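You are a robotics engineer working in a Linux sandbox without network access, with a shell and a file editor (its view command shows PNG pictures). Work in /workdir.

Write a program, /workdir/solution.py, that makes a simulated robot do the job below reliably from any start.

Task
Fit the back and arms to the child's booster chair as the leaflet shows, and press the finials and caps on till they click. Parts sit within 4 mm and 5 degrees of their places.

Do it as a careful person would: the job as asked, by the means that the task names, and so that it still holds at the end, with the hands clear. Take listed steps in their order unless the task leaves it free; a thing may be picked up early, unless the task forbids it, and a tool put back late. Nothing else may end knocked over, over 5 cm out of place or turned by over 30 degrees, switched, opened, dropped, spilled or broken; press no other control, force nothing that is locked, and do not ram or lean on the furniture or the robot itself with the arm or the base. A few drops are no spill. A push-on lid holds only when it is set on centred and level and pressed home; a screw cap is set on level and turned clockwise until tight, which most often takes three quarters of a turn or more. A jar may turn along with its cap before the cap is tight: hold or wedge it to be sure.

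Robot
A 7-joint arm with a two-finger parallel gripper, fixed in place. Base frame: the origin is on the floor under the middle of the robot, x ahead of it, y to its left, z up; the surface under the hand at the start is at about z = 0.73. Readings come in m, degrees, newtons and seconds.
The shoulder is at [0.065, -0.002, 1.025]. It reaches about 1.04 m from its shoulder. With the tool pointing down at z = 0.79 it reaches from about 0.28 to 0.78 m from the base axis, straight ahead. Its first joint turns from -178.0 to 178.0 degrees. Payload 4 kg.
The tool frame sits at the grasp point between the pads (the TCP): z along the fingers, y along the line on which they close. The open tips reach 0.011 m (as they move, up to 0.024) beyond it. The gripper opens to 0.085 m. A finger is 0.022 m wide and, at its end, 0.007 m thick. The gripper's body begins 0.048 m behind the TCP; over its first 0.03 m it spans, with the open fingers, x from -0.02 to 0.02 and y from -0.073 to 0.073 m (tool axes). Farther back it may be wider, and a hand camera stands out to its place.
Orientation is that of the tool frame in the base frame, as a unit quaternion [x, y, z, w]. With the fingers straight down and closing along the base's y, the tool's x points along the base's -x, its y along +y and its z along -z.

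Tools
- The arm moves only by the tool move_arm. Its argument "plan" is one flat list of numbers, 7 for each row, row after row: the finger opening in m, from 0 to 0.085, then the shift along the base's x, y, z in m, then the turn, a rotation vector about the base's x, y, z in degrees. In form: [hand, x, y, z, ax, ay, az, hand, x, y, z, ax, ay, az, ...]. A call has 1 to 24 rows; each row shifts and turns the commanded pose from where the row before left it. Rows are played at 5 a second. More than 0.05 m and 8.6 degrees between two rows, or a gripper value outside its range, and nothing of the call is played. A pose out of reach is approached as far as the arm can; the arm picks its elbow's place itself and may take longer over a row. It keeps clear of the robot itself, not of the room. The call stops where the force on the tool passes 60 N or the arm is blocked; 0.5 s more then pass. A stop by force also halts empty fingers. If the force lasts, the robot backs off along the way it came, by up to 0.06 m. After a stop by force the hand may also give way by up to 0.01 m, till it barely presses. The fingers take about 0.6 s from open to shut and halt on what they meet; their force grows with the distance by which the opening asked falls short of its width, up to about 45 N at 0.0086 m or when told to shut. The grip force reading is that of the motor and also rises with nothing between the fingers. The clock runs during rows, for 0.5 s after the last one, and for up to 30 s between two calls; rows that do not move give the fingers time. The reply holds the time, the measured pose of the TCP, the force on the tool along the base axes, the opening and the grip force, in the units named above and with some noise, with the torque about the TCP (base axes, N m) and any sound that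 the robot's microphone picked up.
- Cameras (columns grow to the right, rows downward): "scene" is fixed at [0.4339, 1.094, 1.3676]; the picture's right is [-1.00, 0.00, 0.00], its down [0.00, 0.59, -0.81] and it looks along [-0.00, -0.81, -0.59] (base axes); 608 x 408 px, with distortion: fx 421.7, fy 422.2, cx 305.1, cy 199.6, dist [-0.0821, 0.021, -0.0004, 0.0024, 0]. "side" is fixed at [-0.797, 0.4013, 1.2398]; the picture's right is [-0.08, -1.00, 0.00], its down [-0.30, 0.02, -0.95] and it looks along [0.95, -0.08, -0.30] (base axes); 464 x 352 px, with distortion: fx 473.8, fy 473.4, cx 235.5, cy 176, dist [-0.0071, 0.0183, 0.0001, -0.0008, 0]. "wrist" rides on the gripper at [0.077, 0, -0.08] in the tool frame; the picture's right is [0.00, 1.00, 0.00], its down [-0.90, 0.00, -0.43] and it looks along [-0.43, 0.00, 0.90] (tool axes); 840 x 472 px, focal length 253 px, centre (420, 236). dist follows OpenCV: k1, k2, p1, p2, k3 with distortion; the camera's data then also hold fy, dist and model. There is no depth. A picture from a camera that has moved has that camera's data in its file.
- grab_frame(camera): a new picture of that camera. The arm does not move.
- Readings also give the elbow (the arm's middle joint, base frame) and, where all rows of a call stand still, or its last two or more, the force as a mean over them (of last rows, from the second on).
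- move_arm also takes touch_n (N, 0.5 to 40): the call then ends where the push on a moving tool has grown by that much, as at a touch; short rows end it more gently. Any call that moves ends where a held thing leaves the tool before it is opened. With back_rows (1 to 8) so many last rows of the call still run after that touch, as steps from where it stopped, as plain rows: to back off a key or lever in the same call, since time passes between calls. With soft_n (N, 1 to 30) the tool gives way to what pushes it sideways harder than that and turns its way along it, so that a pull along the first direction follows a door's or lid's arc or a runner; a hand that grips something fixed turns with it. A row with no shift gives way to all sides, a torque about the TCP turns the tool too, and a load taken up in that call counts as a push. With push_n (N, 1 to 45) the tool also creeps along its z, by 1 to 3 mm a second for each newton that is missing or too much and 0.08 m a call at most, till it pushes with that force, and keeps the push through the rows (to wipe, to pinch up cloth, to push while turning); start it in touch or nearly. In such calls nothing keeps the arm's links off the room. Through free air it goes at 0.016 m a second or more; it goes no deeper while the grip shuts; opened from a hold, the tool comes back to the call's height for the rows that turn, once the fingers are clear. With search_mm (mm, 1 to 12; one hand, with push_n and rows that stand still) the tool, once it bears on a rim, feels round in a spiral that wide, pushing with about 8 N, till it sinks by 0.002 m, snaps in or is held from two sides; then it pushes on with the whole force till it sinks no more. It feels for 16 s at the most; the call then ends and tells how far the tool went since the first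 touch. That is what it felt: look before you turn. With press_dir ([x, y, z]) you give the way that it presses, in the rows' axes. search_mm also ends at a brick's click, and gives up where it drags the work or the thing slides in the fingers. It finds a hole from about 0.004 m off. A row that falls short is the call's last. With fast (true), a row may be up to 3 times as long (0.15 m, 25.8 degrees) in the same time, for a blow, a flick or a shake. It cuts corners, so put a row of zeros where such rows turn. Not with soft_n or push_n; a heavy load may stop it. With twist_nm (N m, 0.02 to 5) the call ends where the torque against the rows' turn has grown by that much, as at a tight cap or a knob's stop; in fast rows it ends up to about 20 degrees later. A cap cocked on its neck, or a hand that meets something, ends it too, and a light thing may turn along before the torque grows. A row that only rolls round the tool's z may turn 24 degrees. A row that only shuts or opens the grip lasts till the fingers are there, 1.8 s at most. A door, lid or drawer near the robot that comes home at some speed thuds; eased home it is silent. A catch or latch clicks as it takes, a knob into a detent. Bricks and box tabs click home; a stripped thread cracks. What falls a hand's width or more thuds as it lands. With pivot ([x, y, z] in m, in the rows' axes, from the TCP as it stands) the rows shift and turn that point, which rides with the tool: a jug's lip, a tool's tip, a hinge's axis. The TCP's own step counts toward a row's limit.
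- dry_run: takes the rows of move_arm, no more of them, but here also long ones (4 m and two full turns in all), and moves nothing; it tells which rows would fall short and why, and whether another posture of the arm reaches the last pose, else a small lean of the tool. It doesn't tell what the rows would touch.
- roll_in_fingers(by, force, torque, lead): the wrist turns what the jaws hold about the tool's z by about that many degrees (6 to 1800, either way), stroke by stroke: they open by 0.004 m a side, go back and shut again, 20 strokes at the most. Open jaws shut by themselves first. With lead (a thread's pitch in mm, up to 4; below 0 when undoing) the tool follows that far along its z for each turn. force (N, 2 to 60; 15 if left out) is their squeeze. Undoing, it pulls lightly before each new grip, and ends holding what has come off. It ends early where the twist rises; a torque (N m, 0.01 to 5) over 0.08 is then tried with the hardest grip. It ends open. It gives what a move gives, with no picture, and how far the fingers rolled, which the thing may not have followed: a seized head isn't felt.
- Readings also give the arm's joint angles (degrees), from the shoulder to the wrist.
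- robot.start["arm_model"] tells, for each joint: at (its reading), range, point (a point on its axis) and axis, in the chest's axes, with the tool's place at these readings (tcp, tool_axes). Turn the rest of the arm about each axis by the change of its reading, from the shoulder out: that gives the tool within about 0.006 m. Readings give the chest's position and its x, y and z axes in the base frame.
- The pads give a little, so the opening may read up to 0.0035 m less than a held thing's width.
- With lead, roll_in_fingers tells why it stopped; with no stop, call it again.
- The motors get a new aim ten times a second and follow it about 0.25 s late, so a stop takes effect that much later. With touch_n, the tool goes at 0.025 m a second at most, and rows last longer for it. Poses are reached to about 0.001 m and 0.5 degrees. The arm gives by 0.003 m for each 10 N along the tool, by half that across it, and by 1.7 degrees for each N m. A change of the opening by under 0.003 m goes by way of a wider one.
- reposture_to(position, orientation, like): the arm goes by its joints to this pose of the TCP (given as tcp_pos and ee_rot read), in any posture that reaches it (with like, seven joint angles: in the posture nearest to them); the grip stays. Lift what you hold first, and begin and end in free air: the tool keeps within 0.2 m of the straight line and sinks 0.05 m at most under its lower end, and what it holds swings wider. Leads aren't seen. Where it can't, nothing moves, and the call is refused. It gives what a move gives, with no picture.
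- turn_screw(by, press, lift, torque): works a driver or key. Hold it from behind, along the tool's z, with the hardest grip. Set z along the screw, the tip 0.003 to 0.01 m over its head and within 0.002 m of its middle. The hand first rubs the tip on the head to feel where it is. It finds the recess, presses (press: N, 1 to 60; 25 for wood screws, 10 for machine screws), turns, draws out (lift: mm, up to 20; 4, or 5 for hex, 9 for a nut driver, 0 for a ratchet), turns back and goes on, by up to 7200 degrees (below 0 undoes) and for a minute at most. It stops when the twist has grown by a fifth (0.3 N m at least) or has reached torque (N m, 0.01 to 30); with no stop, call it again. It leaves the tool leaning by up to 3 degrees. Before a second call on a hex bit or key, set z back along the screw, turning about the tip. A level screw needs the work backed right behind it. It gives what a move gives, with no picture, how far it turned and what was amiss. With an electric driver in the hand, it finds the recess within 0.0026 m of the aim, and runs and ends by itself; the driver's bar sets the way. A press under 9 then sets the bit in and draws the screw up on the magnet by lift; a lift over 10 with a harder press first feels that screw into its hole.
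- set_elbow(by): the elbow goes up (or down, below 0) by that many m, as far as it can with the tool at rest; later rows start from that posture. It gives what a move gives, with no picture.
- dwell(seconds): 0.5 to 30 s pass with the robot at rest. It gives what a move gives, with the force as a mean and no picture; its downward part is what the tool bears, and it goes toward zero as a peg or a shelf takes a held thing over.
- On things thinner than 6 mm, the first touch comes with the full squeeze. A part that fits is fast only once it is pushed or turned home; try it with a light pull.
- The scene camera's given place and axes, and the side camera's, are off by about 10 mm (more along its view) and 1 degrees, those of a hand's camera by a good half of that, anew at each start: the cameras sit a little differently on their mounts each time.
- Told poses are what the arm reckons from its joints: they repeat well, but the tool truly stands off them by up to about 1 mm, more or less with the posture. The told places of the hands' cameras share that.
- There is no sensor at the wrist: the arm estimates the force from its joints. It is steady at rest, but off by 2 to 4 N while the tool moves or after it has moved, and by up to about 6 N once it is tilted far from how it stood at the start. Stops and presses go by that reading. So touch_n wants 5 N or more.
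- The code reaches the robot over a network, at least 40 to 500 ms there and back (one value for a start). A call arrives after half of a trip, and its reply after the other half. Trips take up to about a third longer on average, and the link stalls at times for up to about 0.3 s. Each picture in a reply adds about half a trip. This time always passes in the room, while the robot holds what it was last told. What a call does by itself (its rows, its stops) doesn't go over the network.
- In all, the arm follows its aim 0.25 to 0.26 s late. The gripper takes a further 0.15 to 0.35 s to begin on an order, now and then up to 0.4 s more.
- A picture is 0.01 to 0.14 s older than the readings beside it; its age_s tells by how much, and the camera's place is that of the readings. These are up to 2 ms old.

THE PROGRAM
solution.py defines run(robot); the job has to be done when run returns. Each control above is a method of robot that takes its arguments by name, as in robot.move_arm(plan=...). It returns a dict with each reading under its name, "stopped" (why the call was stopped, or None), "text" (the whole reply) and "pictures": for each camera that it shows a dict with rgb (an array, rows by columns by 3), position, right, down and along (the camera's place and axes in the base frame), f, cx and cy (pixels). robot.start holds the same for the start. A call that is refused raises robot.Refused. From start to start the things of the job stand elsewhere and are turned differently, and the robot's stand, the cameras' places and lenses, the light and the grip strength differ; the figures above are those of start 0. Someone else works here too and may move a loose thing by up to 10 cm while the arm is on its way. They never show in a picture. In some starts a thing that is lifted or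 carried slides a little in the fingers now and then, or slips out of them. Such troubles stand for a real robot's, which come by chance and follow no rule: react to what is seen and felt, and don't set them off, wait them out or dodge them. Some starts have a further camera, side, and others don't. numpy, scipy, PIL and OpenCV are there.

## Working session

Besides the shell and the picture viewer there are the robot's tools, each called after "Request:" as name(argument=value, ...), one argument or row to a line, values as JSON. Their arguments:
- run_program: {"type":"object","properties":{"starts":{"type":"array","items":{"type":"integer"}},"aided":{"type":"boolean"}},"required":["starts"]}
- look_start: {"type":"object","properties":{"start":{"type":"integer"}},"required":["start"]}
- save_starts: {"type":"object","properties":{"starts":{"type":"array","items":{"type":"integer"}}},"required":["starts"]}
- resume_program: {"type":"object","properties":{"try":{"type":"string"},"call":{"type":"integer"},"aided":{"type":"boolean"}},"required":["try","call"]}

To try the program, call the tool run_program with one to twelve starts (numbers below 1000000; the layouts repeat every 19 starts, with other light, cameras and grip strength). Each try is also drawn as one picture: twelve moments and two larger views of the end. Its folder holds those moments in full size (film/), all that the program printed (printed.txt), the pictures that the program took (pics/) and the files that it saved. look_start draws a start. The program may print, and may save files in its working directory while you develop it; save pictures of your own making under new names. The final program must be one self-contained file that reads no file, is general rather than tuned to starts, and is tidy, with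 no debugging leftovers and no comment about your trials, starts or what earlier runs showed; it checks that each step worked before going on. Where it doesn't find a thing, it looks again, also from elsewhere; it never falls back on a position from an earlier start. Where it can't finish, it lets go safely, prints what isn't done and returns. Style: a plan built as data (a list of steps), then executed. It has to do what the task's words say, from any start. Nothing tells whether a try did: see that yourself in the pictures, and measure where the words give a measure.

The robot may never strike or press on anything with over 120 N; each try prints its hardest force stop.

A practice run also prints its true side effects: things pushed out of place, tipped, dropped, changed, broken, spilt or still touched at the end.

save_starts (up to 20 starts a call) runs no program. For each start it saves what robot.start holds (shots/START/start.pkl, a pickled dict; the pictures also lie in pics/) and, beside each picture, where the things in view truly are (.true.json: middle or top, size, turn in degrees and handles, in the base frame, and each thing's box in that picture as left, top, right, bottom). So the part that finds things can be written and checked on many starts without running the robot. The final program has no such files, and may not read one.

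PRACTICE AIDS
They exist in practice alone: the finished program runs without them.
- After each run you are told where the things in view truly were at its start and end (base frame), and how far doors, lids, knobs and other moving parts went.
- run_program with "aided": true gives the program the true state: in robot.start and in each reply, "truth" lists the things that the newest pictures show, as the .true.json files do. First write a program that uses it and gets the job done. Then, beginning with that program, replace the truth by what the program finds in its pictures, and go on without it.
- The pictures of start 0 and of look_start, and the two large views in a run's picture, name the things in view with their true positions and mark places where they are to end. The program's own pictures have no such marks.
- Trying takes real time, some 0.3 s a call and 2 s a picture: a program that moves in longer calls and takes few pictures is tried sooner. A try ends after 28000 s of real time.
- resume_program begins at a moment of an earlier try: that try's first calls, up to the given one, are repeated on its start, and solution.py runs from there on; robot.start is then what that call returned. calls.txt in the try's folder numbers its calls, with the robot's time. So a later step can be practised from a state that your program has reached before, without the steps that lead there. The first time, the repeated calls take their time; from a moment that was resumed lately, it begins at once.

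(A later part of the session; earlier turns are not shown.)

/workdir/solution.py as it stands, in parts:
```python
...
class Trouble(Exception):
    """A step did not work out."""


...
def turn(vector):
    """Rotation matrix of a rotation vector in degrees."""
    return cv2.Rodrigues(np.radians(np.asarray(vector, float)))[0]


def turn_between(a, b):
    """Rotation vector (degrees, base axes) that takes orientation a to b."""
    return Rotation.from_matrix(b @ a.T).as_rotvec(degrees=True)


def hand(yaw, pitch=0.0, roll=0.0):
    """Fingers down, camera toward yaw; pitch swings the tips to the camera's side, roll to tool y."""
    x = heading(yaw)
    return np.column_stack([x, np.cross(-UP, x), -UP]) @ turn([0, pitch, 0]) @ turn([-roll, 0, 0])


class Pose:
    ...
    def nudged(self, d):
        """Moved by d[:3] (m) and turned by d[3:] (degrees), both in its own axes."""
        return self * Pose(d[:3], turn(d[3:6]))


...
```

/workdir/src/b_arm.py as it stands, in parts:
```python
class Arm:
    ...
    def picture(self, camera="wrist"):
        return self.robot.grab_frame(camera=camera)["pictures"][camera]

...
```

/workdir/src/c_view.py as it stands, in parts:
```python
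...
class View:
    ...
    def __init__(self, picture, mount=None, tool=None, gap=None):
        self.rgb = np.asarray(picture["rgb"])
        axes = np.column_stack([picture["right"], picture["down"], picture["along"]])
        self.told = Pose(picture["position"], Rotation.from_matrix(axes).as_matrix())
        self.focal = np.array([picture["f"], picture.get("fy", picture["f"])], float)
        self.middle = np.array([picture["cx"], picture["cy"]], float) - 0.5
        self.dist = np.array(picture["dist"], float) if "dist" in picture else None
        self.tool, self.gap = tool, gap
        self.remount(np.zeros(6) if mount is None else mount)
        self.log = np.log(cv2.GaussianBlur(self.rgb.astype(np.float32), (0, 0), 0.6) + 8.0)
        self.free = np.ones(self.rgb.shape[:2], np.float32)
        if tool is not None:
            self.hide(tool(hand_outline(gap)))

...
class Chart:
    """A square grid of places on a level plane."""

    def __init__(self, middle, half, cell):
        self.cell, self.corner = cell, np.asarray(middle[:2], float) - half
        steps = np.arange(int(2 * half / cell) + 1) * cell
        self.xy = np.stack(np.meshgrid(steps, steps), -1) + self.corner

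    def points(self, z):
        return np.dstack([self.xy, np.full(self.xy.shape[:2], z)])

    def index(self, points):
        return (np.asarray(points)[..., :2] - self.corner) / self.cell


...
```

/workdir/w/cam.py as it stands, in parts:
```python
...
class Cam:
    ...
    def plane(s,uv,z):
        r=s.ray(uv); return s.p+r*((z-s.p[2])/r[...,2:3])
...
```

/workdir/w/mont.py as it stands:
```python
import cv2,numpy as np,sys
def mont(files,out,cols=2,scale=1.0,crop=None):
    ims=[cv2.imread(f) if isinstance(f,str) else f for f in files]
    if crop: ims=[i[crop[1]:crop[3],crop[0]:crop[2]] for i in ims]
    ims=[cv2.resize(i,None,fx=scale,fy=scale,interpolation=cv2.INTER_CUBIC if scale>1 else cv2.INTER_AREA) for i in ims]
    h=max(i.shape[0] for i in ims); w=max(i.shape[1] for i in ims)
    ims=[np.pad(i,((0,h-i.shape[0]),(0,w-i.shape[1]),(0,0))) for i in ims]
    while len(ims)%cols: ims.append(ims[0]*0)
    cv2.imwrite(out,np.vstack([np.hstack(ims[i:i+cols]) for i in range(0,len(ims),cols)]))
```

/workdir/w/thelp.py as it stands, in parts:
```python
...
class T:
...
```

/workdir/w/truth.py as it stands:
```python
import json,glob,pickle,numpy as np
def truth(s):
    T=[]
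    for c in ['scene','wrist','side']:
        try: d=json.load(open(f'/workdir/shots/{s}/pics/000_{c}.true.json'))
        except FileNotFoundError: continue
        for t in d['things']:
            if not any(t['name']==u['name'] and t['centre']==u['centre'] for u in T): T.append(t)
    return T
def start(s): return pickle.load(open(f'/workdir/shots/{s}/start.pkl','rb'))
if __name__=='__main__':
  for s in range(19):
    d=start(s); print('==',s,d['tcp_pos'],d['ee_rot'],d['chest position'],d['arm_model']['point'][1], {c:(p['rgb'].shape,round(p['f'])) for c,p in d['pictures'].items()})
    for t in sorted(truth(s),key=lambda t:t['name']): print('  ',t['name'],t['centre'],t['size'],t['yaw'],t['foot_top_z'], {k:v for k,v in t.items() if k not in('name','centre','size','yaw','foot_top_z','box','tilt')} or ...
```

View /workdir/w/a.png

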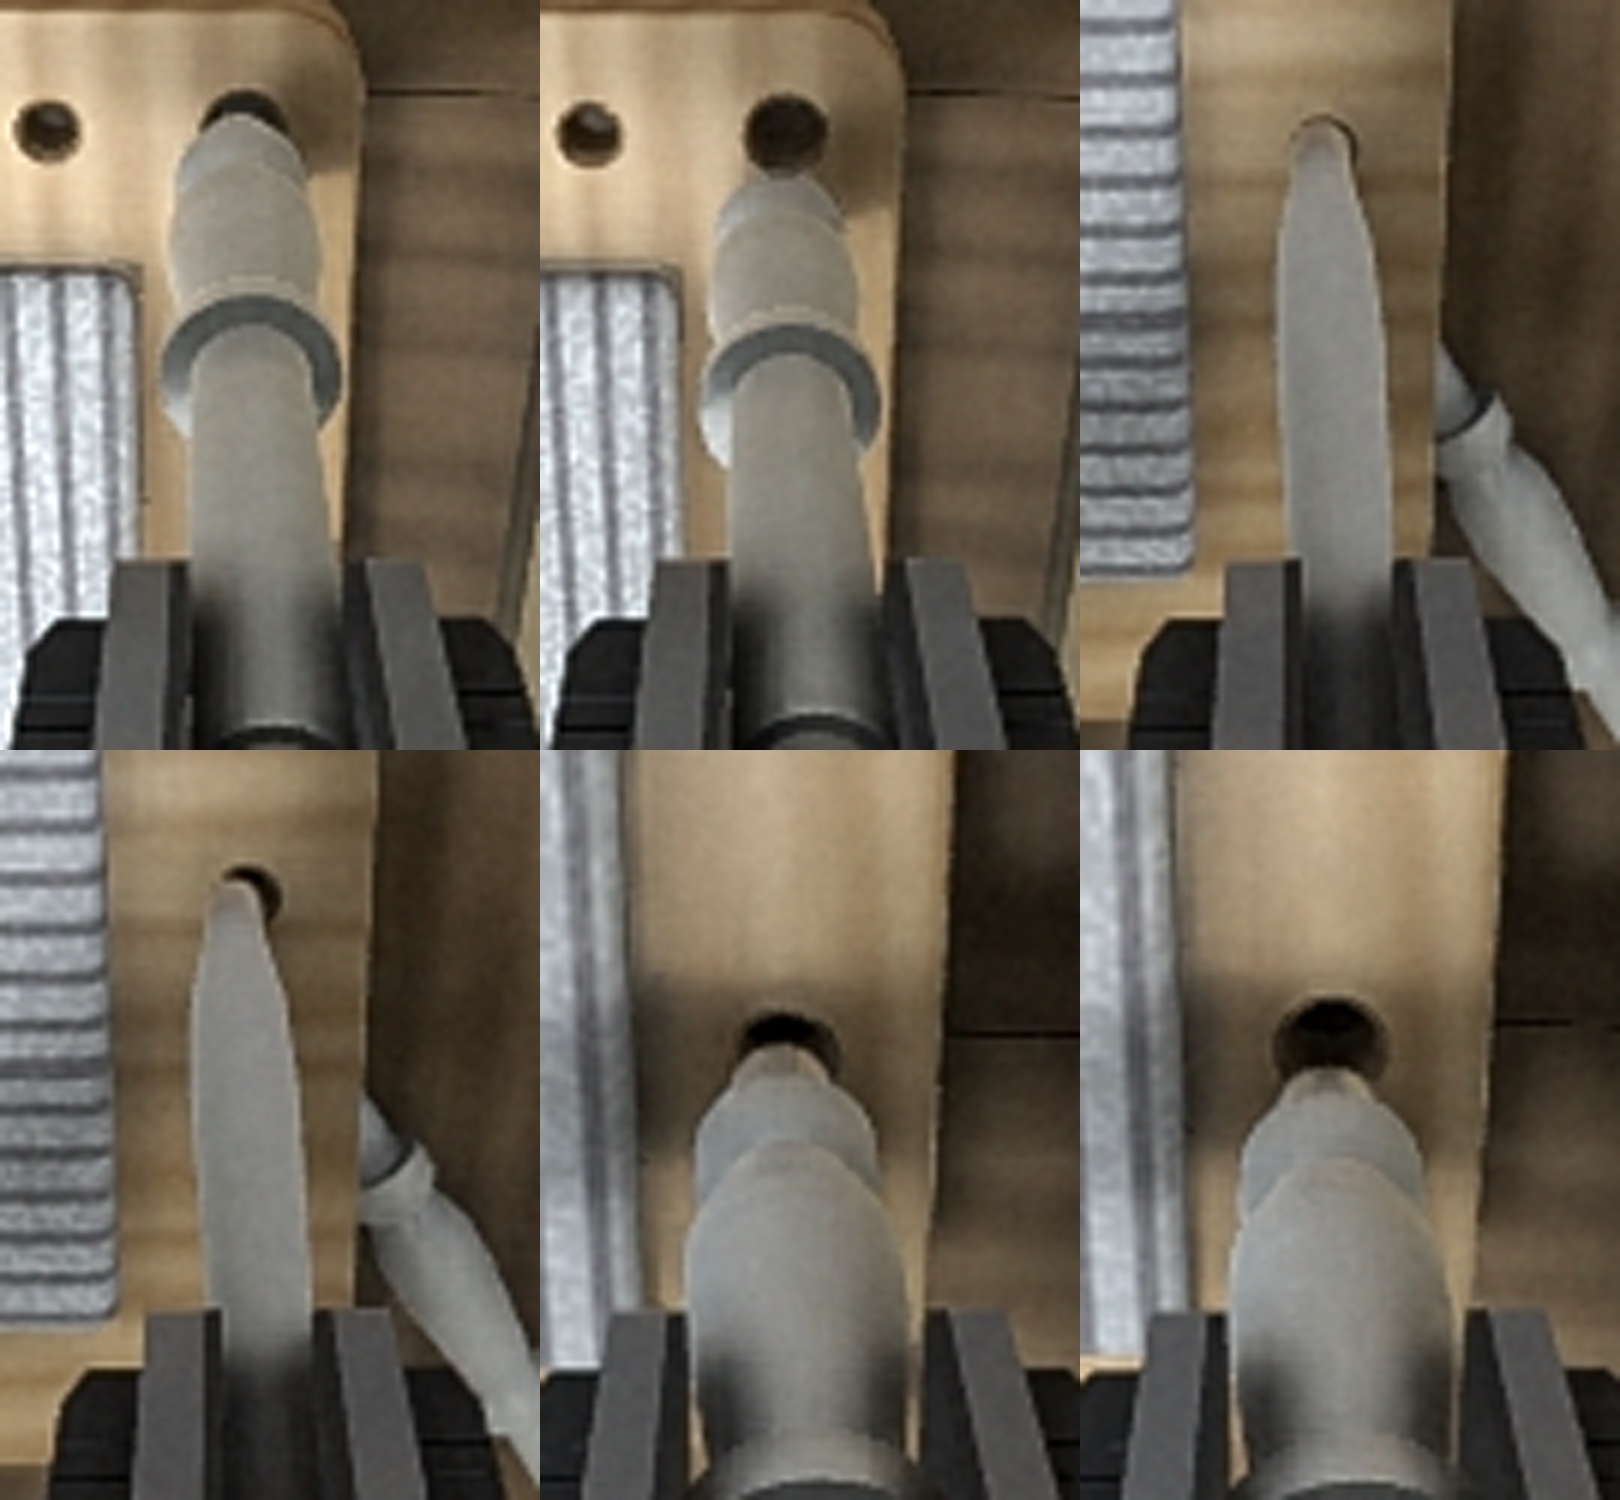

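```bash
cd /workdir
cat > src/a_core.py <<'E'
import cv2
import numpy as np
from scipy import ndimage
from scipy.spatial.transform import Rotation

UP = np.array([0.0, 0.0, 1.0])
MM = 0.001


class Trouble(Exception):
    """A step did not work out."""


# --------------------------------------------------------------------------- geometry

def heading(degrees):
    a = np.radians(degrees)
    return np.stack([np.cos(a), np.sin(a), np.zeros_like(a)], -1)


def bearing(v):
    return float(np.degrees(np.arctan2(v[1], v[0])))


def wrap(degrees):
    return (degrees + 180.0) % 360.0 - 180.0


def norm(v):
    return float(np.linalg.norm(v))


def unit(v):
    return v / np.maximum(np.linalg.norm(v, axis=-1, keepdims=True), 1e-12)


def apart(a, b):
    """Level distance between two places."""
    return float(np.hypot(a[0] - b[0], a[1] - b[1]))


def at_height(p, z):
    return np.array([p[0], p[1], z], float)


def turn(vector):
    """Rotation matrix of a rotation vector in degrees."""
    return cv2.Rodrigues(np.radians(np.asarray(vector, float)))[0]


def turn_between(a, b):
    """Rotation vector (degrees, base axes) that takes orientation a to b."""
    return Rotation.from_matrix(b @ a.T).as_rotvec(degrees=True)


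def turn_onto(a, b):
    """The least rotation that takes direction a to direction b."""
    axis = np.cross(a, b)
    return turn(unit(axis) * np.degrees(np.arctan2(norm(axis), a @ b)))


def hand(yaw, pitch=0.0, roll=0.0):
    """Fingers down, camera toward yaw; pitch swings the tips to the camera's side, roll to tool y."""
    return turn([0, 0, yaw]) @ np.diag([1.0, -1.0, -1.0]) @ turn([-roll, 0, 0]) @ turn([0, pitch, 0])


class Pose:
    def __init__(self, p=(0, 0, 0), R=None):
        self.p = np.array(p, float)
        self.R = np.eye(3) if R is None else np.array(R, float)

    @classmethod
    def flat(cls, p, yaw):
        return cls(p, turn([0, 0, yaw]))

    @property
    def yaw(self):
        return bearing(self.R[:, 0])

    @property
    def lean(self):
        return float(np.degrees(np.arccos(np.clip(self.R[2, 2], -1, 1))))

    def __call__(self, points):
        return np.asarray(points, float) @ self.R.T + self.p

    def __mul__(self, other):
        return Pose(self(other.p), self.R @ other.R)

    def inverse(self):
        return Pose(-self.R.T @ self.p, self.R.T)

    def local(self, points):
        return (np.asarray(points, float) - self.p) @ self.R

    def shifted(self, d):
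        return Pose(self.p + d, self.R)

    def raised(self, dz):
        return self.shifted(dz * UP)

    def nudged(self, d):
        """Moved by d[:3] (m) and turned by d[3:] (degrees), both in its own axes."""
        return self * Pose(d[:3], turn(d[3:6]))

    def turned(self, rotation, about):
        return Pose(about + rotation @ (self.p - about), rotation @ self.R)

    def carry(self, balls):
        """Balls (x, y, z, radius) given in this frame, in the outer one."""
        return np.column_stack([self(balls[:, :3]), balls[:, 3]])


def rod(a, b, radius):
    """A row of balls from a to b."""
    count = int(np.ceil(norm(np.subtract(a, b)) / radius)) + 1
    return np.column_stack([np.linspace(a, b, count), np.full(count, radius)])


def in_line_with(eye, rays, balls):
    """Which of the rays from the eye meet any of the balls."""
    to = balls[:, :3] - eye
    limit = np.sqrt(np.maximum((to * to).sum(1) - balls[:, 3] ** 2, 1e-9))
    return (unit(rays) @ to.T > limit).any(-1)


E
cat > src/b_shapes.py <<'E'
# --------------------------------------------------------------------------- shapes

# What sets a surface off from the table's wood, as weights of red, green and blue.
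PALE, RED, LIGHT = np.array([-1.0, 0.0, 1.0]), np.array([1.0, -1.0, 0.0]), np.full(3, 0.5)
DARK = -LIGHT


def rim_edges(points, outward, eye):
    """Normals of the planes through the eye that touch a level rim at these points."""
    normals = unit(np.cross(np.cross(UP, outward), points - eye))
    return normals * np.sign((normals * outward).sum(1, keepdims=True))


class Lathe:
    """A turned solid round z, from (height, radius) pairs in mm."""

    def __init__(self, tint, profile):
        self.tint = tint
        self.z, self.r = np.array(profile, float).T * MM
        heights = np.linspace(self.z[0] + 0.004, self.z[-1] - 0.004, int(np.ptp(self.z) / 0.006) + 1)
        self.balls = np.array([[0, 0, z, self.radius(z + np.linspace(-3, 3, 7) * MM).max()] for z in heights])

    def radius(self, z):
        return np.interp(z, self.z, self.r)

    def distance(self, p):
        side = np.hypot(p[..., 0], p[..., 1]) - self.radius(p[..., 2])
        end = np.maximum(self.z[0] - p[..., 2], p[..., 2] - self.z[-1])
        return np.where((side > 0) & (end > 0), np.hypot(side, end), np.maximum(side, end))

    def edges(self, eye):
        """Points and normals of the outline as seen from the eye."""
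        z = np.arange(self.z[0] + 0.0005, self.z[-1], 0.0025)
        r = self.radius(z)
        slope = (self.radius(z + 1e-5) - r) / 1e-5
        cosine = (r + slope * (eye[2] - z)) / max(np.hypot(eye[0], eye[1]), 1e-6)
        z, r, slope, angle = (v[abs(cosine) < 1] for v in (z, r, slope, np.degrees(np.arccos(cosine.clip(-1, 1)))))
        points, normals = [], []
        for side in (-1, 1):
            out = heading(bearing(eye) + side * angle)
            points.append(out * r[:, None] + np.outer(z, UP))
            normals.append(unit(out - np.outer(slope, UP)))
        out = heading(np.arange(0.0, 360.0, 15.0) + bearing(eye))
        for height, radius in zip(self.z, self.r):
            points.append(out * radius + height * UP)
            normals.append(rim_edges(points[-1], out, eye))
        points, normals = np.vstack(points), np.vstack(normals)
        beside = points + 0.00025 * normals
        along = unit(beside - eye)[:, None] * (0.1 * np.linspace(-1, 1, 61) ** 3)[:, None]
        outer = self.distance(beside[:, None] + along).min(1) > 0.00015
        return points[outer], normals[outer]


class Slab:
    """A board with round corners; sizes in mm. With solid, its sides are tinted like its top."""

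    def __init__(self, tint, length, width, low, high, corner, middle=(0, 0), solid=False):
        self.tint, self.solid = tint, solid
        self.half = np.array([length, width, high - low]) * MM / 2
        self.middle = np.array([*middle, (low + high) / 2]) * MM
        core, points, outward = self.half[:2] - corner * MM, [], []
        for quarter, signs in enumerate([(1, 1), (-1, 1), (-1, -1), (1, -1)]):
            a, b = np.r_[core * signs, 0], np.r_[core * (-signs[1], signs[0]), 0]
            straight = np.linspace(a, b, int(norm(a - b) / 0.004) + 2)
            points += [a] * 3 + list(straight)
            outward += list(heading(90.0 * quarter + np.r_[22, 45, 68, np.full(len(straight), 90)]))
        self.outward = np.array(outward)
        self.rim = np.array(points) + self.outward * corner * MM + self.middle
        radius = 1.2 * self.half.min()
        counts = np.maximum(np.round(self.half / radius * 1.3), 1).astype(int)
        steps = [np.linspace(-1, 1, n) * max(h - self.half.min(), 0) if h > radius else [0.0]
                 for h, n in zip(self.half, np.maximum(counts, 2))]
        grid = np.stack(np.meshgrid(*steps), -1).reshape(-1, 3) + self.middle
        self.balls = np.column_stack([grid, np.full(len(grid), radius)])

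    def distance(self, p):
        out = abs(p - self.middle) - self.half
        return np.linalg.norm(np.maximum(out, 0), axis=-1) + np.minimum(out.max(-1), 0)

    def edges(self, eye):
        facing = ((eye - self.rim) * self.outward).sum(1) > 0
        above = np.sign(eye[2] - self.middle[2])
        points = self.rim + np.outer(np.where(facing & self.solid, -above, above), UP) * self.half[2]
        return points, rim_edges(points, self.outward, eye)


class Hole:
    """The mouth of a hole in an upper face; sizes in mm."""
    tint = DARK

    def __init__(self, x, y, z, diameter):
        self.middle, self.radius = np.array([x, y, z]) * MM, diameter * MM / 2

    def edges(self, eye):
        out = heading(np.arange(0.0, 360.0, 15.0))[:24 * int(eye[2] > self.middle[2])]
        points = self.middle + self.radius * out
        return points, rim_edges(points, out, eye)


class Kind:
    """The shape of a part, in its own axes."""

    def __init__(self, name, solids, holes=()):
        self.name, self.solids, self.holes = name, solids, list(holes)
        self.balls = np.vstack([solid.balls for solid in solids])

    def distance(self, points):
        return np.min([solid.distance(points) for solid in self.solids], axis=0)

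    def edges(self, eye):
        found = [(*piece.edges(eye), piece.tint) for piece in self.solids + self.holes if piece.tint is not None]
        return (np.vstack([f[0] for f in found]), np.vstack([f[1] for f in found]),
                np.vstack([np.tile(f[2], (len(f[0]), 1)) for f in found]))


def fingertip(gap):
    """How far the fingertips stand beyond the TCP at this opening."""
    return float(np.interp(gap, [0.0, 0.02, 0.04, 0.06, 0.085], [0.0243, 0.0238, 0.022, 0.0185, 0.011]))


def hand_balls(gap):
    """The gripper, its camera and the wrist as balls in the tool's axes."""
    tip, inner, shut = fingertip(gap), gap / 2, 1 - gap / 0.085
    balls = [rod((0, -0.016, -0.07), (0, 0.016, -0.07), 0.022), rod((0, 0, -0.108), (0, 0, -0.14), 0.041),
             rod((0, 0, -0.17), (0, 0, -0.31), 0.047), rod((0.056, -0.032, -0.15), (0.056, 0.032, -0.15), 0.02),
             [[-0.04, 0, -0.097, 0.027], [0.055, 0, -0.112, 0.012], [0.083, 0, -0.092, 0.023]]]
    for side in (-1, 1):
        knuckle = (0, side * (0.06 - 0.007 * shut), -0.088 + 0.024 * shut)
        balls += [rod((0, side * (inner + 0.021), tip - 0.049), knuckle, 0.012), rod(knuckle, (0, side * 0.03, -0.085), 0.012)]
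        for x in (-1, 1):
            balls += [rod((x * 0.007, side * (inner + 0.004), tip - 0.004), (x * 0.007, side * (inner + 0.004), tip - 0.02), 0.0042),
                      rod((x * 0.005, side * (inner + 0.008), tip - 0.026), (x * 0.005, side * (inner + 0.008), tip - 0.034), 0.008),
                      rod((x * 0.01, side * (inner + 0.011), tip - 0.043), (x * 0.01, side * 0.013, -0.075), 0.0095)]
    return np.vstack(balls)


E
cat > src/c_parts.py <<'E'
# --------------------------------------------------------------------------- the kit

TABLE = 0.73
POST_FOOT = [(-20, 5), (-18, 6), (0, 6), (0.01, 11), (5, 11), (12, 8), (35, 11.5), (62, 8), (70, 11.5), (74.99, 11.5)]
BACK_POST = Kind("back post", [Lathe(PALE, POST_FOOT + [(75, 7.5), (151, 7.5), (151.01, 5), (193, 5), (197, 2.5)])])
ARM_POST = Kind("arm post", [Lathe(PALE, POST_FOOT + [(75, 5), (96, 5), (100, 2.5)])])
SPINDLE = Kind("spindle", [Lathe(PALE, [(-20, 3.5), (-18, 4.5), (0, 4.5), (55, 7), (153, 4), (163, 2)])])
SEAT = Kind("seat", [Slab(LIGHT, 260, 230, -46, 0, 15), Slab(PALE, 180, 173, 0, 12, 4, (0, -16.5), solid=True)],
            [Hole(36 * i, 92, 0, 15.5 if abs(i) == 3 else 12.5) for i in range(-3, 4)] + [Hole(x, -58, 0, 15.5) for x in (-108, 108)])
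E
rm src/c_view.py; mv src/b_arm.py src/e_arm.py
cat > src/d_view.py <<'E'
# --------------------------------------------------------------------------- pictures

class View:
    """A picture with its colours relative to the table's wood, and the camera that took it."""

    def __init__(self, picture, mount=np.zeros(6), tool=None, gap=0.0):
        axes = np.column_stack([picture["right"], picture["down"], picture["along"]])
        self.told = Pose(picture["position"], Rotation.from_matrix(axes).as_matrix())
        self.pose = self.told.nudged(mount)
        self.focal = np.array([picture["f"], picture.get("fy", picture["f"])], float)
        self.middle = np.array([picture["cx"], picture["cy"]], float) - 0.5
        self.dist = np.array(picture["dist"], float) if "dist" in picture else None
        self.tool = tool
        rgb = cv2.GaussianBlur(np.asarray(picture["rgb"], np.float32), (0, 0), 0.8)
        self.colour = rgb / self.wood(rgb[::4, ::4].reshape(-1, 3))
        self.slopes = [cv2.Sobel(self.colour, cv2.CV_32F, *d, ksize=1) / 2 for d in ((1, 0), (0, 1))]
        self.free = np.ones(rgb.shape[:2], np.float32)
        if tool is not None:
            balls = tool.carry(hand_balls(gap)) + [0, 0, 0, 0.001 if mount.any() else 0.005]
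            balls = balls[np.linalg.norm(balls[:, :3] - self.pose.p, axis=1) > balls[:, 3] + 0.02]
            grid = np.stack(np.meshgrid(*[np.arange(1.5, n, 4) for n in rgb.shape[1::-1]]), -1)
            covered = in_line_with(self.pose.p, self.rays(grid), balls)
            self.free = cv2.resize(1 - covered.astype(np.float32), rgb.shape[1::-1])

    @staticmethod
    def wood(colours):
        r, g, b = (colours + 4).T
        orange = (r > 50) & (r > 1.4 * b) & (r > 1.1 * g) & (r < 1.8 * g) & (g > 1.1 * b)
        return np.median(colours[orange] if orange.sum() > 50 else colours, axis=0).astype(np.float32) + 1

    def pixels(self, points):
        c = self.pose.local(points)
        xy = c[..., :2] / np.maximum(c[..., 2:], 1e-3)
        if self.dist is not None:
            k1, k2, p1, p2, k3 = self.dist
            x, y = xy[..., 0], xy[..., 1]
            r2 = np.minimum(x * x + y * y, 1.5)
            xy = xy * (1 + r2 * (k1 + r2 * (k2 + r2 * k3)))[..., None] + np.stack(
                [2 * p1 * x * y + p2 * (r2 + 2 * x * x), p1 * (r2 + 2 * y * y) + 2 * p2 * x * y], -1)
        return xy * self.focal + self.middle

    def rays(self, pixels):
        xy = (np.asarray(pixels, float) - self.middle) / self.focal
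        return np.concatenate([xy, np.ones(xy.shape[:-1] + (1,))], -1) @ self.pose.R.T

    @staticmethod
    def sample(image, pixels, outside=cv2.BORDER_CONSTANT):
        flat = np.clip(pixels, -1e4, 1e4).reshape(-1, 2).astype(np.float32)
        grid = np.concatenate([flat, np.zeros((512 - len(flat) % 512, 2), np.float32)]).reshape(-1, 512, 2)
        values = cv2.remap(image, grid, None, cv2.INTER_LINEAR, borderMode=outside)
        return values.reshape((-1,) + image.shape[2:])[:len(flat)].reshape(pixels.shape[:-1] + image.shape[2:])

    def shows(self, pixels):
        return self.sample(self.free, pixels) > 0.99

    def colours(self, points):
        """The colours at these places, and whether each is in sight."""
        pixels = self.pixels(points)
        return self.sample(self.colour, pixels), self.shows(pixels)

    def match(self, kind, pose, reach, hidden):
        """Looks across the outline of a part for the edges in the picture.

        Gives for each outline point in sight its place, the pixels that it moves for a step along
        each base axis, the pixels to the edge found, and how clear that edge is (0 to 1)."""
        points, normals, tints = kind.edges(pose.local(self.pose.p))
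        points, normals = pose(points), normals @ pose.R.T
        pixels = self.pixels(points)
        keep = np.zeros(len(points), bool)
        keep[np.unique(np.round(pixels / 2), axis=0, return_index=True)[1]] = True
        keep &= self.shows(pixels)
        if hidden is not None and len(hidden):
            keep &= ~in_line_with(self.pose.p, points - self.pose.p, hidden)
        points, normals, tints, pixels = points[keep], normals[keep], tints[keep], pixels[keep]
        across = (normals @ self.pose.R)[:, :2]
        scale = self.focal[0] / self.pose.local(points)[:, 2] / np.maximum(np.linalg.norm(across, axis=1), 0.2)
        across, span, steps = unit(across), np.clip(reach * scale, 2.0, 20.0), np.linspace(-1, 1, 33)
        places = pixels[:, None] + across[:, None] * np.outer(span, steps)[..., None]
        fall = -sum(np.einsum("nkc,nc->nk", self.sample(slope, places), tints) * across[:, i, None]
                    for i, slope in enumerate(self.slopes))
        fall *= self.shows(places) / (self.sample(self.colour, places).mean((1, 2))[:, None] + 0.15)
        peak = (fall[:, 1:-1] >= fall[:, :-2]) & (fall[:, 1:-1] > fall[:, 2:])
        best = (np.minimum(fall[:, 1:-1], 0.25) * peak * (1 - 0.6 * steps[1:-1] ** 2)).argmax(1)
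        a, b, c = (fall[np.arange(len(fall)), best + i] for i in range(3))
        offset = (steps[best + 1] + np.clip((c - a) / np.maximum(4 * b - 2 * a - 2 * c, 1e-6), -0.5, 0.5) / 16) * span
        clear = np.clip((b - 0.02) / 0.05, 0, 1) * peak[np.arange(len(fall)), best]
        return points, normals * scale[:, None], offset, clear, span


class Fit:
    """The pose at which a part's outline lies on the edges in some views.

    doubt is how far the guess may be off along and about the part's own axes (m, degrees);
    with mount, the camera's place on the hand is put right as well."""

    def __init__(self, kind, guess, views, doubt, reach=0.006, hidden=None, mount=None):
        self.pose, self.mount = guess, mount
        doubt = np.r_[doubt, np.zeros(6) if mount is None else [0.006] * 3 + [0.7] * 3]
        moved = np.r_[np.zeros(6), np.zeros(6) if mount is None else mount]
        for reach in (*np.geomspace(reach, 0.0012, 5), 0.0012):
            found = [self.rows(kind, view, reach, hidden) for view in views]
            rows, offset, clear, span = (np.concatenate(column) for column in zip(*found))
            rows, prior = rows * doubt, moved / np.where(doubt > 0, doubt, 1)
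            step, left = np.zeros(12), offset
            for width in (1.0, 0.5, 0.3, 0.25):
                weight = clear / (1 + (left / (width * span)) ** 2) ** 2
                info = rows.T @ (rows * weight[:, None]) + np.eye(12)
                step = np.linalg.solve(info, rows.T @ (weight * offset) - prior)
                left = offset - rows @ step
            moved = moved + step * doubt
            self.pose = self.pose.nudged(step[:6] * doubt[:6])
            if mount is not None:
                self.mount = moved[6:]
                for view in views:
                    view.pose = view.told.nudged(self.mount)
        self.count = len(left)
        self.support = float((clear * (abs(left) < np.maximum(0.5 * span, 1.0))).sum() / max(self.count, 20))
        self.spread = np.sqrt(np.diag(np.linalg.inv(info)))[:6] * doubt[:6]

    def rows(self, kind, view, reach, hidden):
        points, push, *rest = view.match(kind, self.pose, reach, hidden)
        rows = [np.hstack([push @ frame.R, np.radians(np.cross(points - frame.p, push)) @ frame.R]) * sign
                for frame, sign in ((self.pose, 1), (view.pose, -1))]
        return np.hstack(rows), *rest


class Chart:
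    """A square grid of places on a level plane."""

    def __init__(self, middle, half, cell):
        self.cell, self.corner = cell, np.asarray(middle[:2], float) - half
        steps = np.arange(int(2 * half / cell) + 1) * cell
        self.xy = np.stack(np.meshgrid(steps, steps), -1) + self.corner

    def points(self, z):
        return np.dstack([self.xy, np.full(self.xy.shape[:2], z)])

    def index(self, points):
        return (np.asarray(points)[..., :2] - self.corner) / self.cell


E
cat > w/lib.py <<'E'
import sys,glob,pickle,json,os,time
sys.path.insert(0,'/workdir/w')
from mont import mont
from truth import truth,start
SRC=sorted(glob.glob('/workdir/src/*.py'))
for _f in SRC: exec(compile(open(_f).read(),_f,'exec'))
def mkview(l,mount=np.zeros(6)):
    v=View(l['pic'],mount,Pose(l['p'],l['R']),l['gap']); v.rgb=l['pic']['rgb']; v.name=l['name']; v.gap=l['gap']; return v
def load(f): return pickle.load(open(f,'rb'))
def survey(s,mount=np.zeros(6)):
    D=load(sorted(glob.glob(f'/workdir/runs/0[01][08]_start{s}/log.pkl'))[-1])
    return {l['name']:mkview(l,mount) for l in D['log']},D['start']
SV=[12,13,7,8,9,11,14,15,16,2,5,17]
def tr(s,n): return [t for t in truth(s%19) if n in t['name']]
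def draw(view,items,k=3,pad=20,box=None,size=None,mask=True):
    """items: (kind,pose)"""
    E=[]
    for kind,pose in items:
        P,n,t=kind.edges(pose.local(view.pose.p)); E.append(view.pixels(pose(P)))
    E=np.vstack(E); H,W=view.rgb.shape[:2]
    if box is None:
        I=E[(E[:,0]>0)&(E[:,0]<W)&(E[:,1]>0)&(E[:,1]<H)]
        if not len(I): I=np.array([[0,0],[W,H]])
        box=(max(int(I[:,0].min()-pad),0),max(int(I[:,1].min()-pad),0),min(int(I[:,0].max()+pad),W),min(int(I[:,1].max()+pad),H))
    if size: k=min(size[0]/(box[2]-box[0]),size[1]/(box[3]-box[1]))
    im=view.rgb[box[1]:box[3],box[0]:box[2],::-1].copy()
    if mask: im[view.free[box[1]:box[3],box[0]:box[2]]<0.5,0]|=64
    im=cv2.resize(im,None,fx=k,fy=k,interpolation=cv2.INTER_CUBIC)
    for p in (E-box[:2]+0.5)*k-0.5:
        if abs(p).max()<1e4: cv2.circle(im,(int(p[0]*16),int(p[1]*16)),14,(0,255,0),-1,cv2.LINE_AA,4)
    return im
E
cd w; cat > t.py <<'E'
from lib import *
M={}
for s in SV:
    V,st=survey(s); t=tr(s,'seat')[0]; g=Pose.flat(at_height(t['centre'],0.776),t['yaw'])
    t0=time.time()
    f=Fit(SEAT,g,list(V.values()),[.01,.01,0,0,0,3],0.012,mount=np.zeros(6))
    f=Fit(SEAT,f.pose,list(V.values()),[.01,.01,0,0,0,3],0.004,mount=f.mount)
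    M[s]=(f.mount,f.pose.p,f.pose.yaw)
    print(s,np.round((f.pose.p-g.p)*1000,1),round(f.pose.yaw-g.yaw,2),np.round(f.mount*[1e3,1e3,1e3,1,1,1],2),round(f.support,2),f.count,round(time.time()-t0,1))
    if s==7: mont([draw(V[k],[(SEAT,f.pose)],size=(800,700)) for k in 'EF'],'a.png',2)
pickle.dump(M,open('mounts.pkl','wb'))
E
python t.py
```

```text
12 [ 0.9 -2.   0. ] 0.09 [  4.23   3.65 -10.1    0.06   0.13   0.13] 0.59 4221 0.4
13 [-0.5  0.3  0. ] 0.09 [-6.5   4.5  -5.68  0.15  0.06  0.06] 0.55 3949 0.4
7 [ 0.6 -0.6  0. ] -0.1 [-5.86 -4.31 -5.11 -0.04  0.23  0.01] 0.61 3968 0.4
8 [2.7 1.2 0. ] -0.51 [-4.14 -8.47 -1.41 -0.09 -0.26  0.06] 0.59 4177 0.4
9 [0.2 0.7 0. ] -0.23 [ -4.35  -0.31 -14.87  -0.1   -0.21   0.43] 0.64 4241 0.4
11 [-0.6  0.1  0. ] -0.01 [ 5.35  1.25 -0.39 -0.43  0.14  0.03] 0.54 4180 0.4
14 [-0.5 -0.2  0. ] -0.11 [-6.96  0.15 -5.32  0.36 -0.71 -0.16] 0.61 4255 0.4
15 [-0.5  0.5  0. ] -0.24 [-4.31  2.17 -2.83  0.27 -0.04  0.08] 0.55 3963 0.4
16 [-0.6 -0.2  0. ] -0.1 [ 0.99 -5.29 -4.82  0.6  -0.1   0.35] 0.61 4147 0.4
2 [ 0.3 -1.5  0. ] 0.01 [-0.06  6.76 -7.13  0.48 -0.34 -0.36] 0.63 4189 0.4
5 [-0.1  0.3  0. ] -0.04 [-4.18  2.8  -7.4   0.03  0.41  0.76] 0.59 4057 0.4
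17 [0.8 0.  0. ] 0.45 [ 0.54 -1.82  2.79  0.51 -0.27 -0.2 ] 0.57 4004 0.4
```

View /workdir/w/a.png

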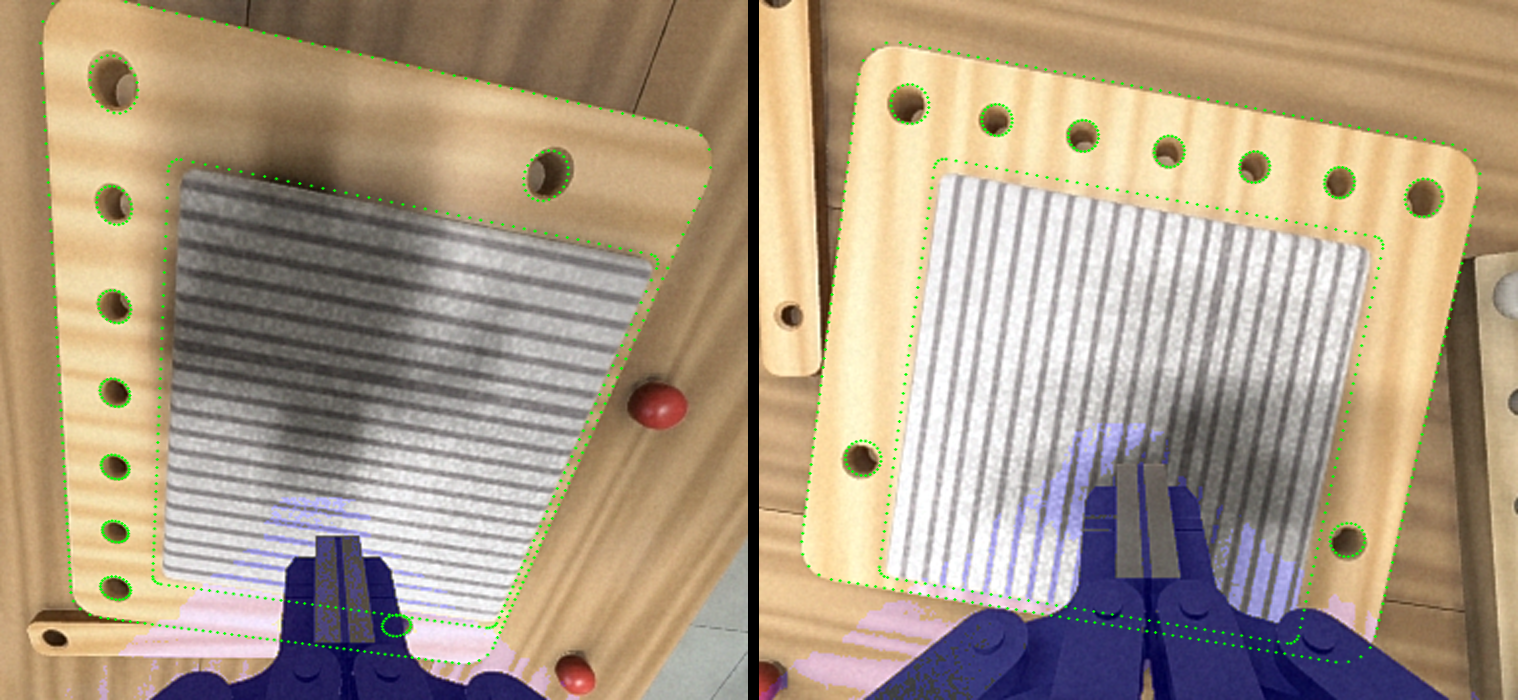

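```bash
cd /workdir/w && cat > shapefit.py <<'E'
from lib import *
from scipy.spatial import cKDTree
from scipy.optimize import least_squares
def outline(view,kind,pose):
    P,n,t=kind.edges(pose.local(view.pose.p)); W=pose(P); N=unit((n@pose.R.T@view.pose.R)[:,:2])
    return view.pixels(W),N
def refine(make,x0,cases,reach=0.003,prior=2.0):
    """cases: (view,pose,hidden)"""
    kind=make(x0); obs=[]
    for v,pose,hid in cases:
        P,push,off,clear,span=v.match(kind,pose,reach,hid)
        k=clear>0.5
        if k.sum()<3: continue
        a=unit((push@v.pose.R)[:,:2]); obs.append((v,pose,(v.pixels(P)+a*off[:,None])[k],a[k]))
    def res(x):
        kd=make(x); R=[]
        for v,pose,px,a in obs:
            p,n=outline(v,kd,pose); i=cKDTree(np.c_[p,6*n]).query(np.c_[px,6*a])[1]
            R.append(((px-p[i])*n[i]).sum(1))
        return np.r_[np.concatenate(R),(x-x0)/prior]
    def jac(x): return np.column_stack([np.clip((res(x+0.15*e)-res(x-0.15*e))/0.3,-6,6) for e in np.eye(len(x))])
    x=np.array(x0,float)
    for it in range(2):
        r=res(x); J=jac(x); d=np.zeros(len(x))
        for _ in range(8):
            w=1/(1+((r+J@d)/0.8)**2); w[-len(x):]=1
            d=-np.linalg.solve(J.T@(J*w[:,None]),J.T@(w*r))
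        x=x+d
    return x,np.median(abs(res(x)))
E
cat > t.py <<'E'
from shapefit import *
def make(x):
    L,W,c,cl,cw,cy,ch,cc,pitch,yb,d1,d2,xa,ya,xb,hz=x
    return Kind("seat", [Slab(LIGHT, L, W, -46, 0, c), Slab(PALE, cl, cw, 0, ch, cc, (0, cy), solid=True)],
            [Hole(pitch * i, yb, hz, d2) for i in range(-2, 3)] + [Hole(s*xb, yb, hz, d1) for s in (-1,1)]+[Hole(s*xa, ya, hz, d1) for s in (-1,1)])
x=np.array([260,230,15,172,163,-18,12,4,36,92,15.5,12.5,108,-58,108,0.])
M=load('mounts.pkl'); D={s:survey(s,M[s][0])[0] for s in SV[:9]}
for it in range(3):
    cases=[]
    for s,V in D.items():
        f=Fit(make(x),Pose.flat(M[s][1],M[s][2]),list(V.values()),[.01,.01,0,0,0,3],0.005,mount=M[s][0]); M[s]=(f.mount,f.pose.p,f.pose.yaw)
        cases+=[(V[k],f.pose,None) for k in 'BDEFG']
        if it==2: t=tr(s,'seat')[0]; print(s,np.round((f.pose.p-t['centre'])*1000,1)[:2],round(f.pose.yaw-t['yaw'],2),np.round(f.mount*[1e3,1e3,1e3,1,1,1],2),round(f.support,2))
    x,m=refine(make,x,cases); print(np.round(x,1),m)
E
time python t.py
```

```text
[259.3 229.1  16.1 174.8 168.5 -18.4  10.5   6.3  36.2  92.2  15.   11.9
 108.5 -58.7 108.5   0.5] 0.40212901747363317
[259.1 228.9  15.9 174.8 168.7 -18.2  10.4   5.6  36.1  92.1  15.1  11.9
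 108.4 -58.4 108.3   1. ] 0.33168407494252644
12 [ 0.6 -2. ] 0.13 [ 4.33  3.83 -9.33  0.14  0.1   0.13] 0.89
13 [-0.7  0.4] 0.12 [-6.27  4.25 -4.89  0.16  0.01  0.07] 0.86
7 [ 0.1 -0.6] -0.1 [-5.73 -4.34 -4.64 -0.05  0.21  0.02] 0.91
8 [2.6 0.9] -0.48 [-4.44 -8.81 -0.45 -0.14 -0.22  0.06] 0.9
9 [0.1 0.4] -0.18 [ -4.51  -0.7  -14.02  -0.15  -0.18   0.41] 0.96
11 [-0.6  0. ] 0.06 [ 5.28  0.9   0.48 -0.47  0.16  0.01] 0.92
14 [-0.6 -0.4] -0.06 [-6.94  0.02 -4.55  0.35 -0.7  -0.17] 0.93
15 [-0.7  0.3] -0.25 [-4.47  2.35 -1.82  0.33 -0.01  0.1 ] 0.86
16 [-0.8 -0.4] -0.03 [ 0.61 -5.38 -4.09  0.59 -0.05  0.33] 0.95
[258.9 228.8  15.9 174.6 168.6 -18.2  10.5   5.3  36.1  92.   15.1  11.9
 108.3 -58.3 108.2   1.1] 0.3226232054630262
real	0m19.839s
user	0m18.271s
sys	0m1.308s
```

```bash
cd /workdir/w && python - <<'E'
s=open('../src/c_parts.py').read()
i=s.index('SEAT =')
s=s[:i]+'''SEAT = Kind("seat", [Slab(LIGHT, 258.4, 228.3, -46, -1, 16), Slab(PALE, 174.3, 168.3, 0, 10, 5, (0, -18.1), solid=True)],
            [Hole(36 * i, 92, 0, 15 if abs(i) == 3 else 12) for i in range(-3, 4)] + [Hole(x, -58, 0, 15) for x in (-108, 108)])
'''
open('../src/c_parts.py','w').write(s)
E
cat > t.py <<'E'
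from shapefit import *
M=load('mounts.pkl'); ims=[]
for s in SV:
    V=survey(s,M[s][0])[0]
    f=Fit(SEAT,Pose.flat(M[s][1],M[s][2]),list(V.values()),[.01,.01,0,0,0,3],0.005,mount=M[s][0]); M[s]=(f.mount,f.pose.p,f.pose.yaw)
    pegs=[(k,Pose(at_height(t['centre'],0.755))) for k,n in((BACK_POST,'back post'),(ARM_POST,'arm post'),(SPINDLE,'spindle')) for t in tr(s,n)]
    out=[]
    for k,p in pegs:
        hid=np.vstack([q.carry(kk.balls) for kk,q in pegs if q is not p])
        f=Fit(k,p,list(V.values()),[.004,.004,0,0,0,0],0.005,hid); out.append(f"{np.round((f.pose.p-p.p)*1000,1)[:2]}{f.support:.2f}"); p.p=f.pose.p
    print(s,*out)
    if s==7: ims=[draw(V[k],pegs,size=(800,800),mask=False) for k in 'CF']
mont(ims,'a.png',2)
pickle.dump(M,open('mounts.pkl','wb'))
E
time python t.py
```

```text
12 [-0.4 -2.6]0.44 [ 0.8 -1.8]0.50 [ 0.1 -1.9]0.53 [ 1.1 -3.1]0.44 [-0.2 -2.5]0.45 [ 0.9 -2.4]0.39 [ 0.4 -2.2]0.45 [ 0.8 -2.4]0.47 [-0.2 -2.1]0.53
13 [-1.  -0.3]0.59 [-1.2 -0.4]0.62 [-0.2 -1. ]0.83 [-1.   0.1]0.45 [-0.6  0.8]0.59 [-0.6  0.6]0.65 [-0.8  0.5]0.61 [-0.8  0.6]0.64 [-1.1  0.6]0.65
7 [-0.  -0.2]0.66 [ 0.6 -0.2]0.62 [ 0.2 -0.8]0.52 [ 0.3 -0.7]0.56 [ 0.1 -0.4]0.46 [0.5 0.6]0.51 [ 0.2 -0.2]0.58 [0.7 0.1]0.58 [-0.   0.2]0.53
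8 [2.2 0.4]0.57 [2.2 0.2]0.56 [2.5 0.2]0.56 [ 2.3 -0.9]0.51 [ 1.5 -0.2]0.53 [2.3 0.4]0.52 [0.9 0.4]0.48 [ 2.8 -0.2]0.53 [ 2.4 -0.2]0.49
9 [-0.4 -0.1]0.58 [-0.3  0. ]0.67 [-0.5  0.4]0.59 [ 0. -1.]0.65 [-1.5  0.3]0.56 [-0.3  0. ]0.67 [-0.4  0. ]0.57 [-0.1  0.3]0.65 [-1.1  1.1]0.59
11 [-0.8 -0. ]0.51 [-0.3 -0.3]0.57 [-0.5 -0.1]0.66 [-0.5 -0.7]0.56 [-1.7  0.1]0.44 [-0.4  0.2]0.44 [-0.9  0.3]0.48 [-0.9  0.1]0.57 [-1.   0.3]0.59
14 [-0.8  0.7]0.60 [-0.9  0.5]0.60 [-0.2  0.1]0.70 [ 0.  -0.1]0.50 [-1.8  0.5]0.56 [-1.7  0.3]0.55 [-1.3  0.3]0.56 [-0.9 -0.1]0.61 [-1.6  1.2]0.59
15 [-0.8  0.1]0.75 [-1.   0.5]0.72 [-0.7  0.8]0.75 [-1.4  0.6]0.63 [-1.5  0.4]0.72 [-1.2  1.1]0.64 [-1.4  0.6]0.69 [-0.9  1.1]0.61 [-1.1  0.7]0.66
16 [-1.6  0.1]0.58 [-1.6  0.9]0.54 [-0.8  0.2]0.51 [-0.1 -0.7]0.52 [-1.7  0.3]0.54 [-1.2  0.1]0.44 [-1.4  0.8]0.50 [-0.5  0.4]0.55 [-1.6  0.5]0.48
2 [-0.6 -1.1]0.58 [-0.9 -0.7]0.59 [ 0.2 -1.2]0.60 [-0.2 -1.9]0.47 [-0.6 -0.8]0.49 [-0.6 -0.4]0.45 [-1.4 -0.7]0.52 [-0.5 -0.2]0.51 [-0.6 -0.6]0.54
5 [-0.7 -0.6]0.69 [-1.1 -0.3]0.74 [-0.4  0.3]0.70 [-0.7  0.4]0.65 [-1.   0.7]0.60 [-1.   0.8]0.65 [-0.5 -0.3]0.64 [-0.6  0.3]0.67 [-0.2 -0.4]0.66
17 [-0.   0.2]0.56 [0.2 0.1]0.69 [ 0.4 -0.7]0.61 [0.2 0.1]0.48 [-0.   0.3]0.58 [0.1 0.4]0.66 [0.2 0.1]0.57 [0.2 0. ]0.67 [ 0.3 -0.1]0.60
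real	0m17.687s
user	0m17.124s
sys	0m0.438s
```

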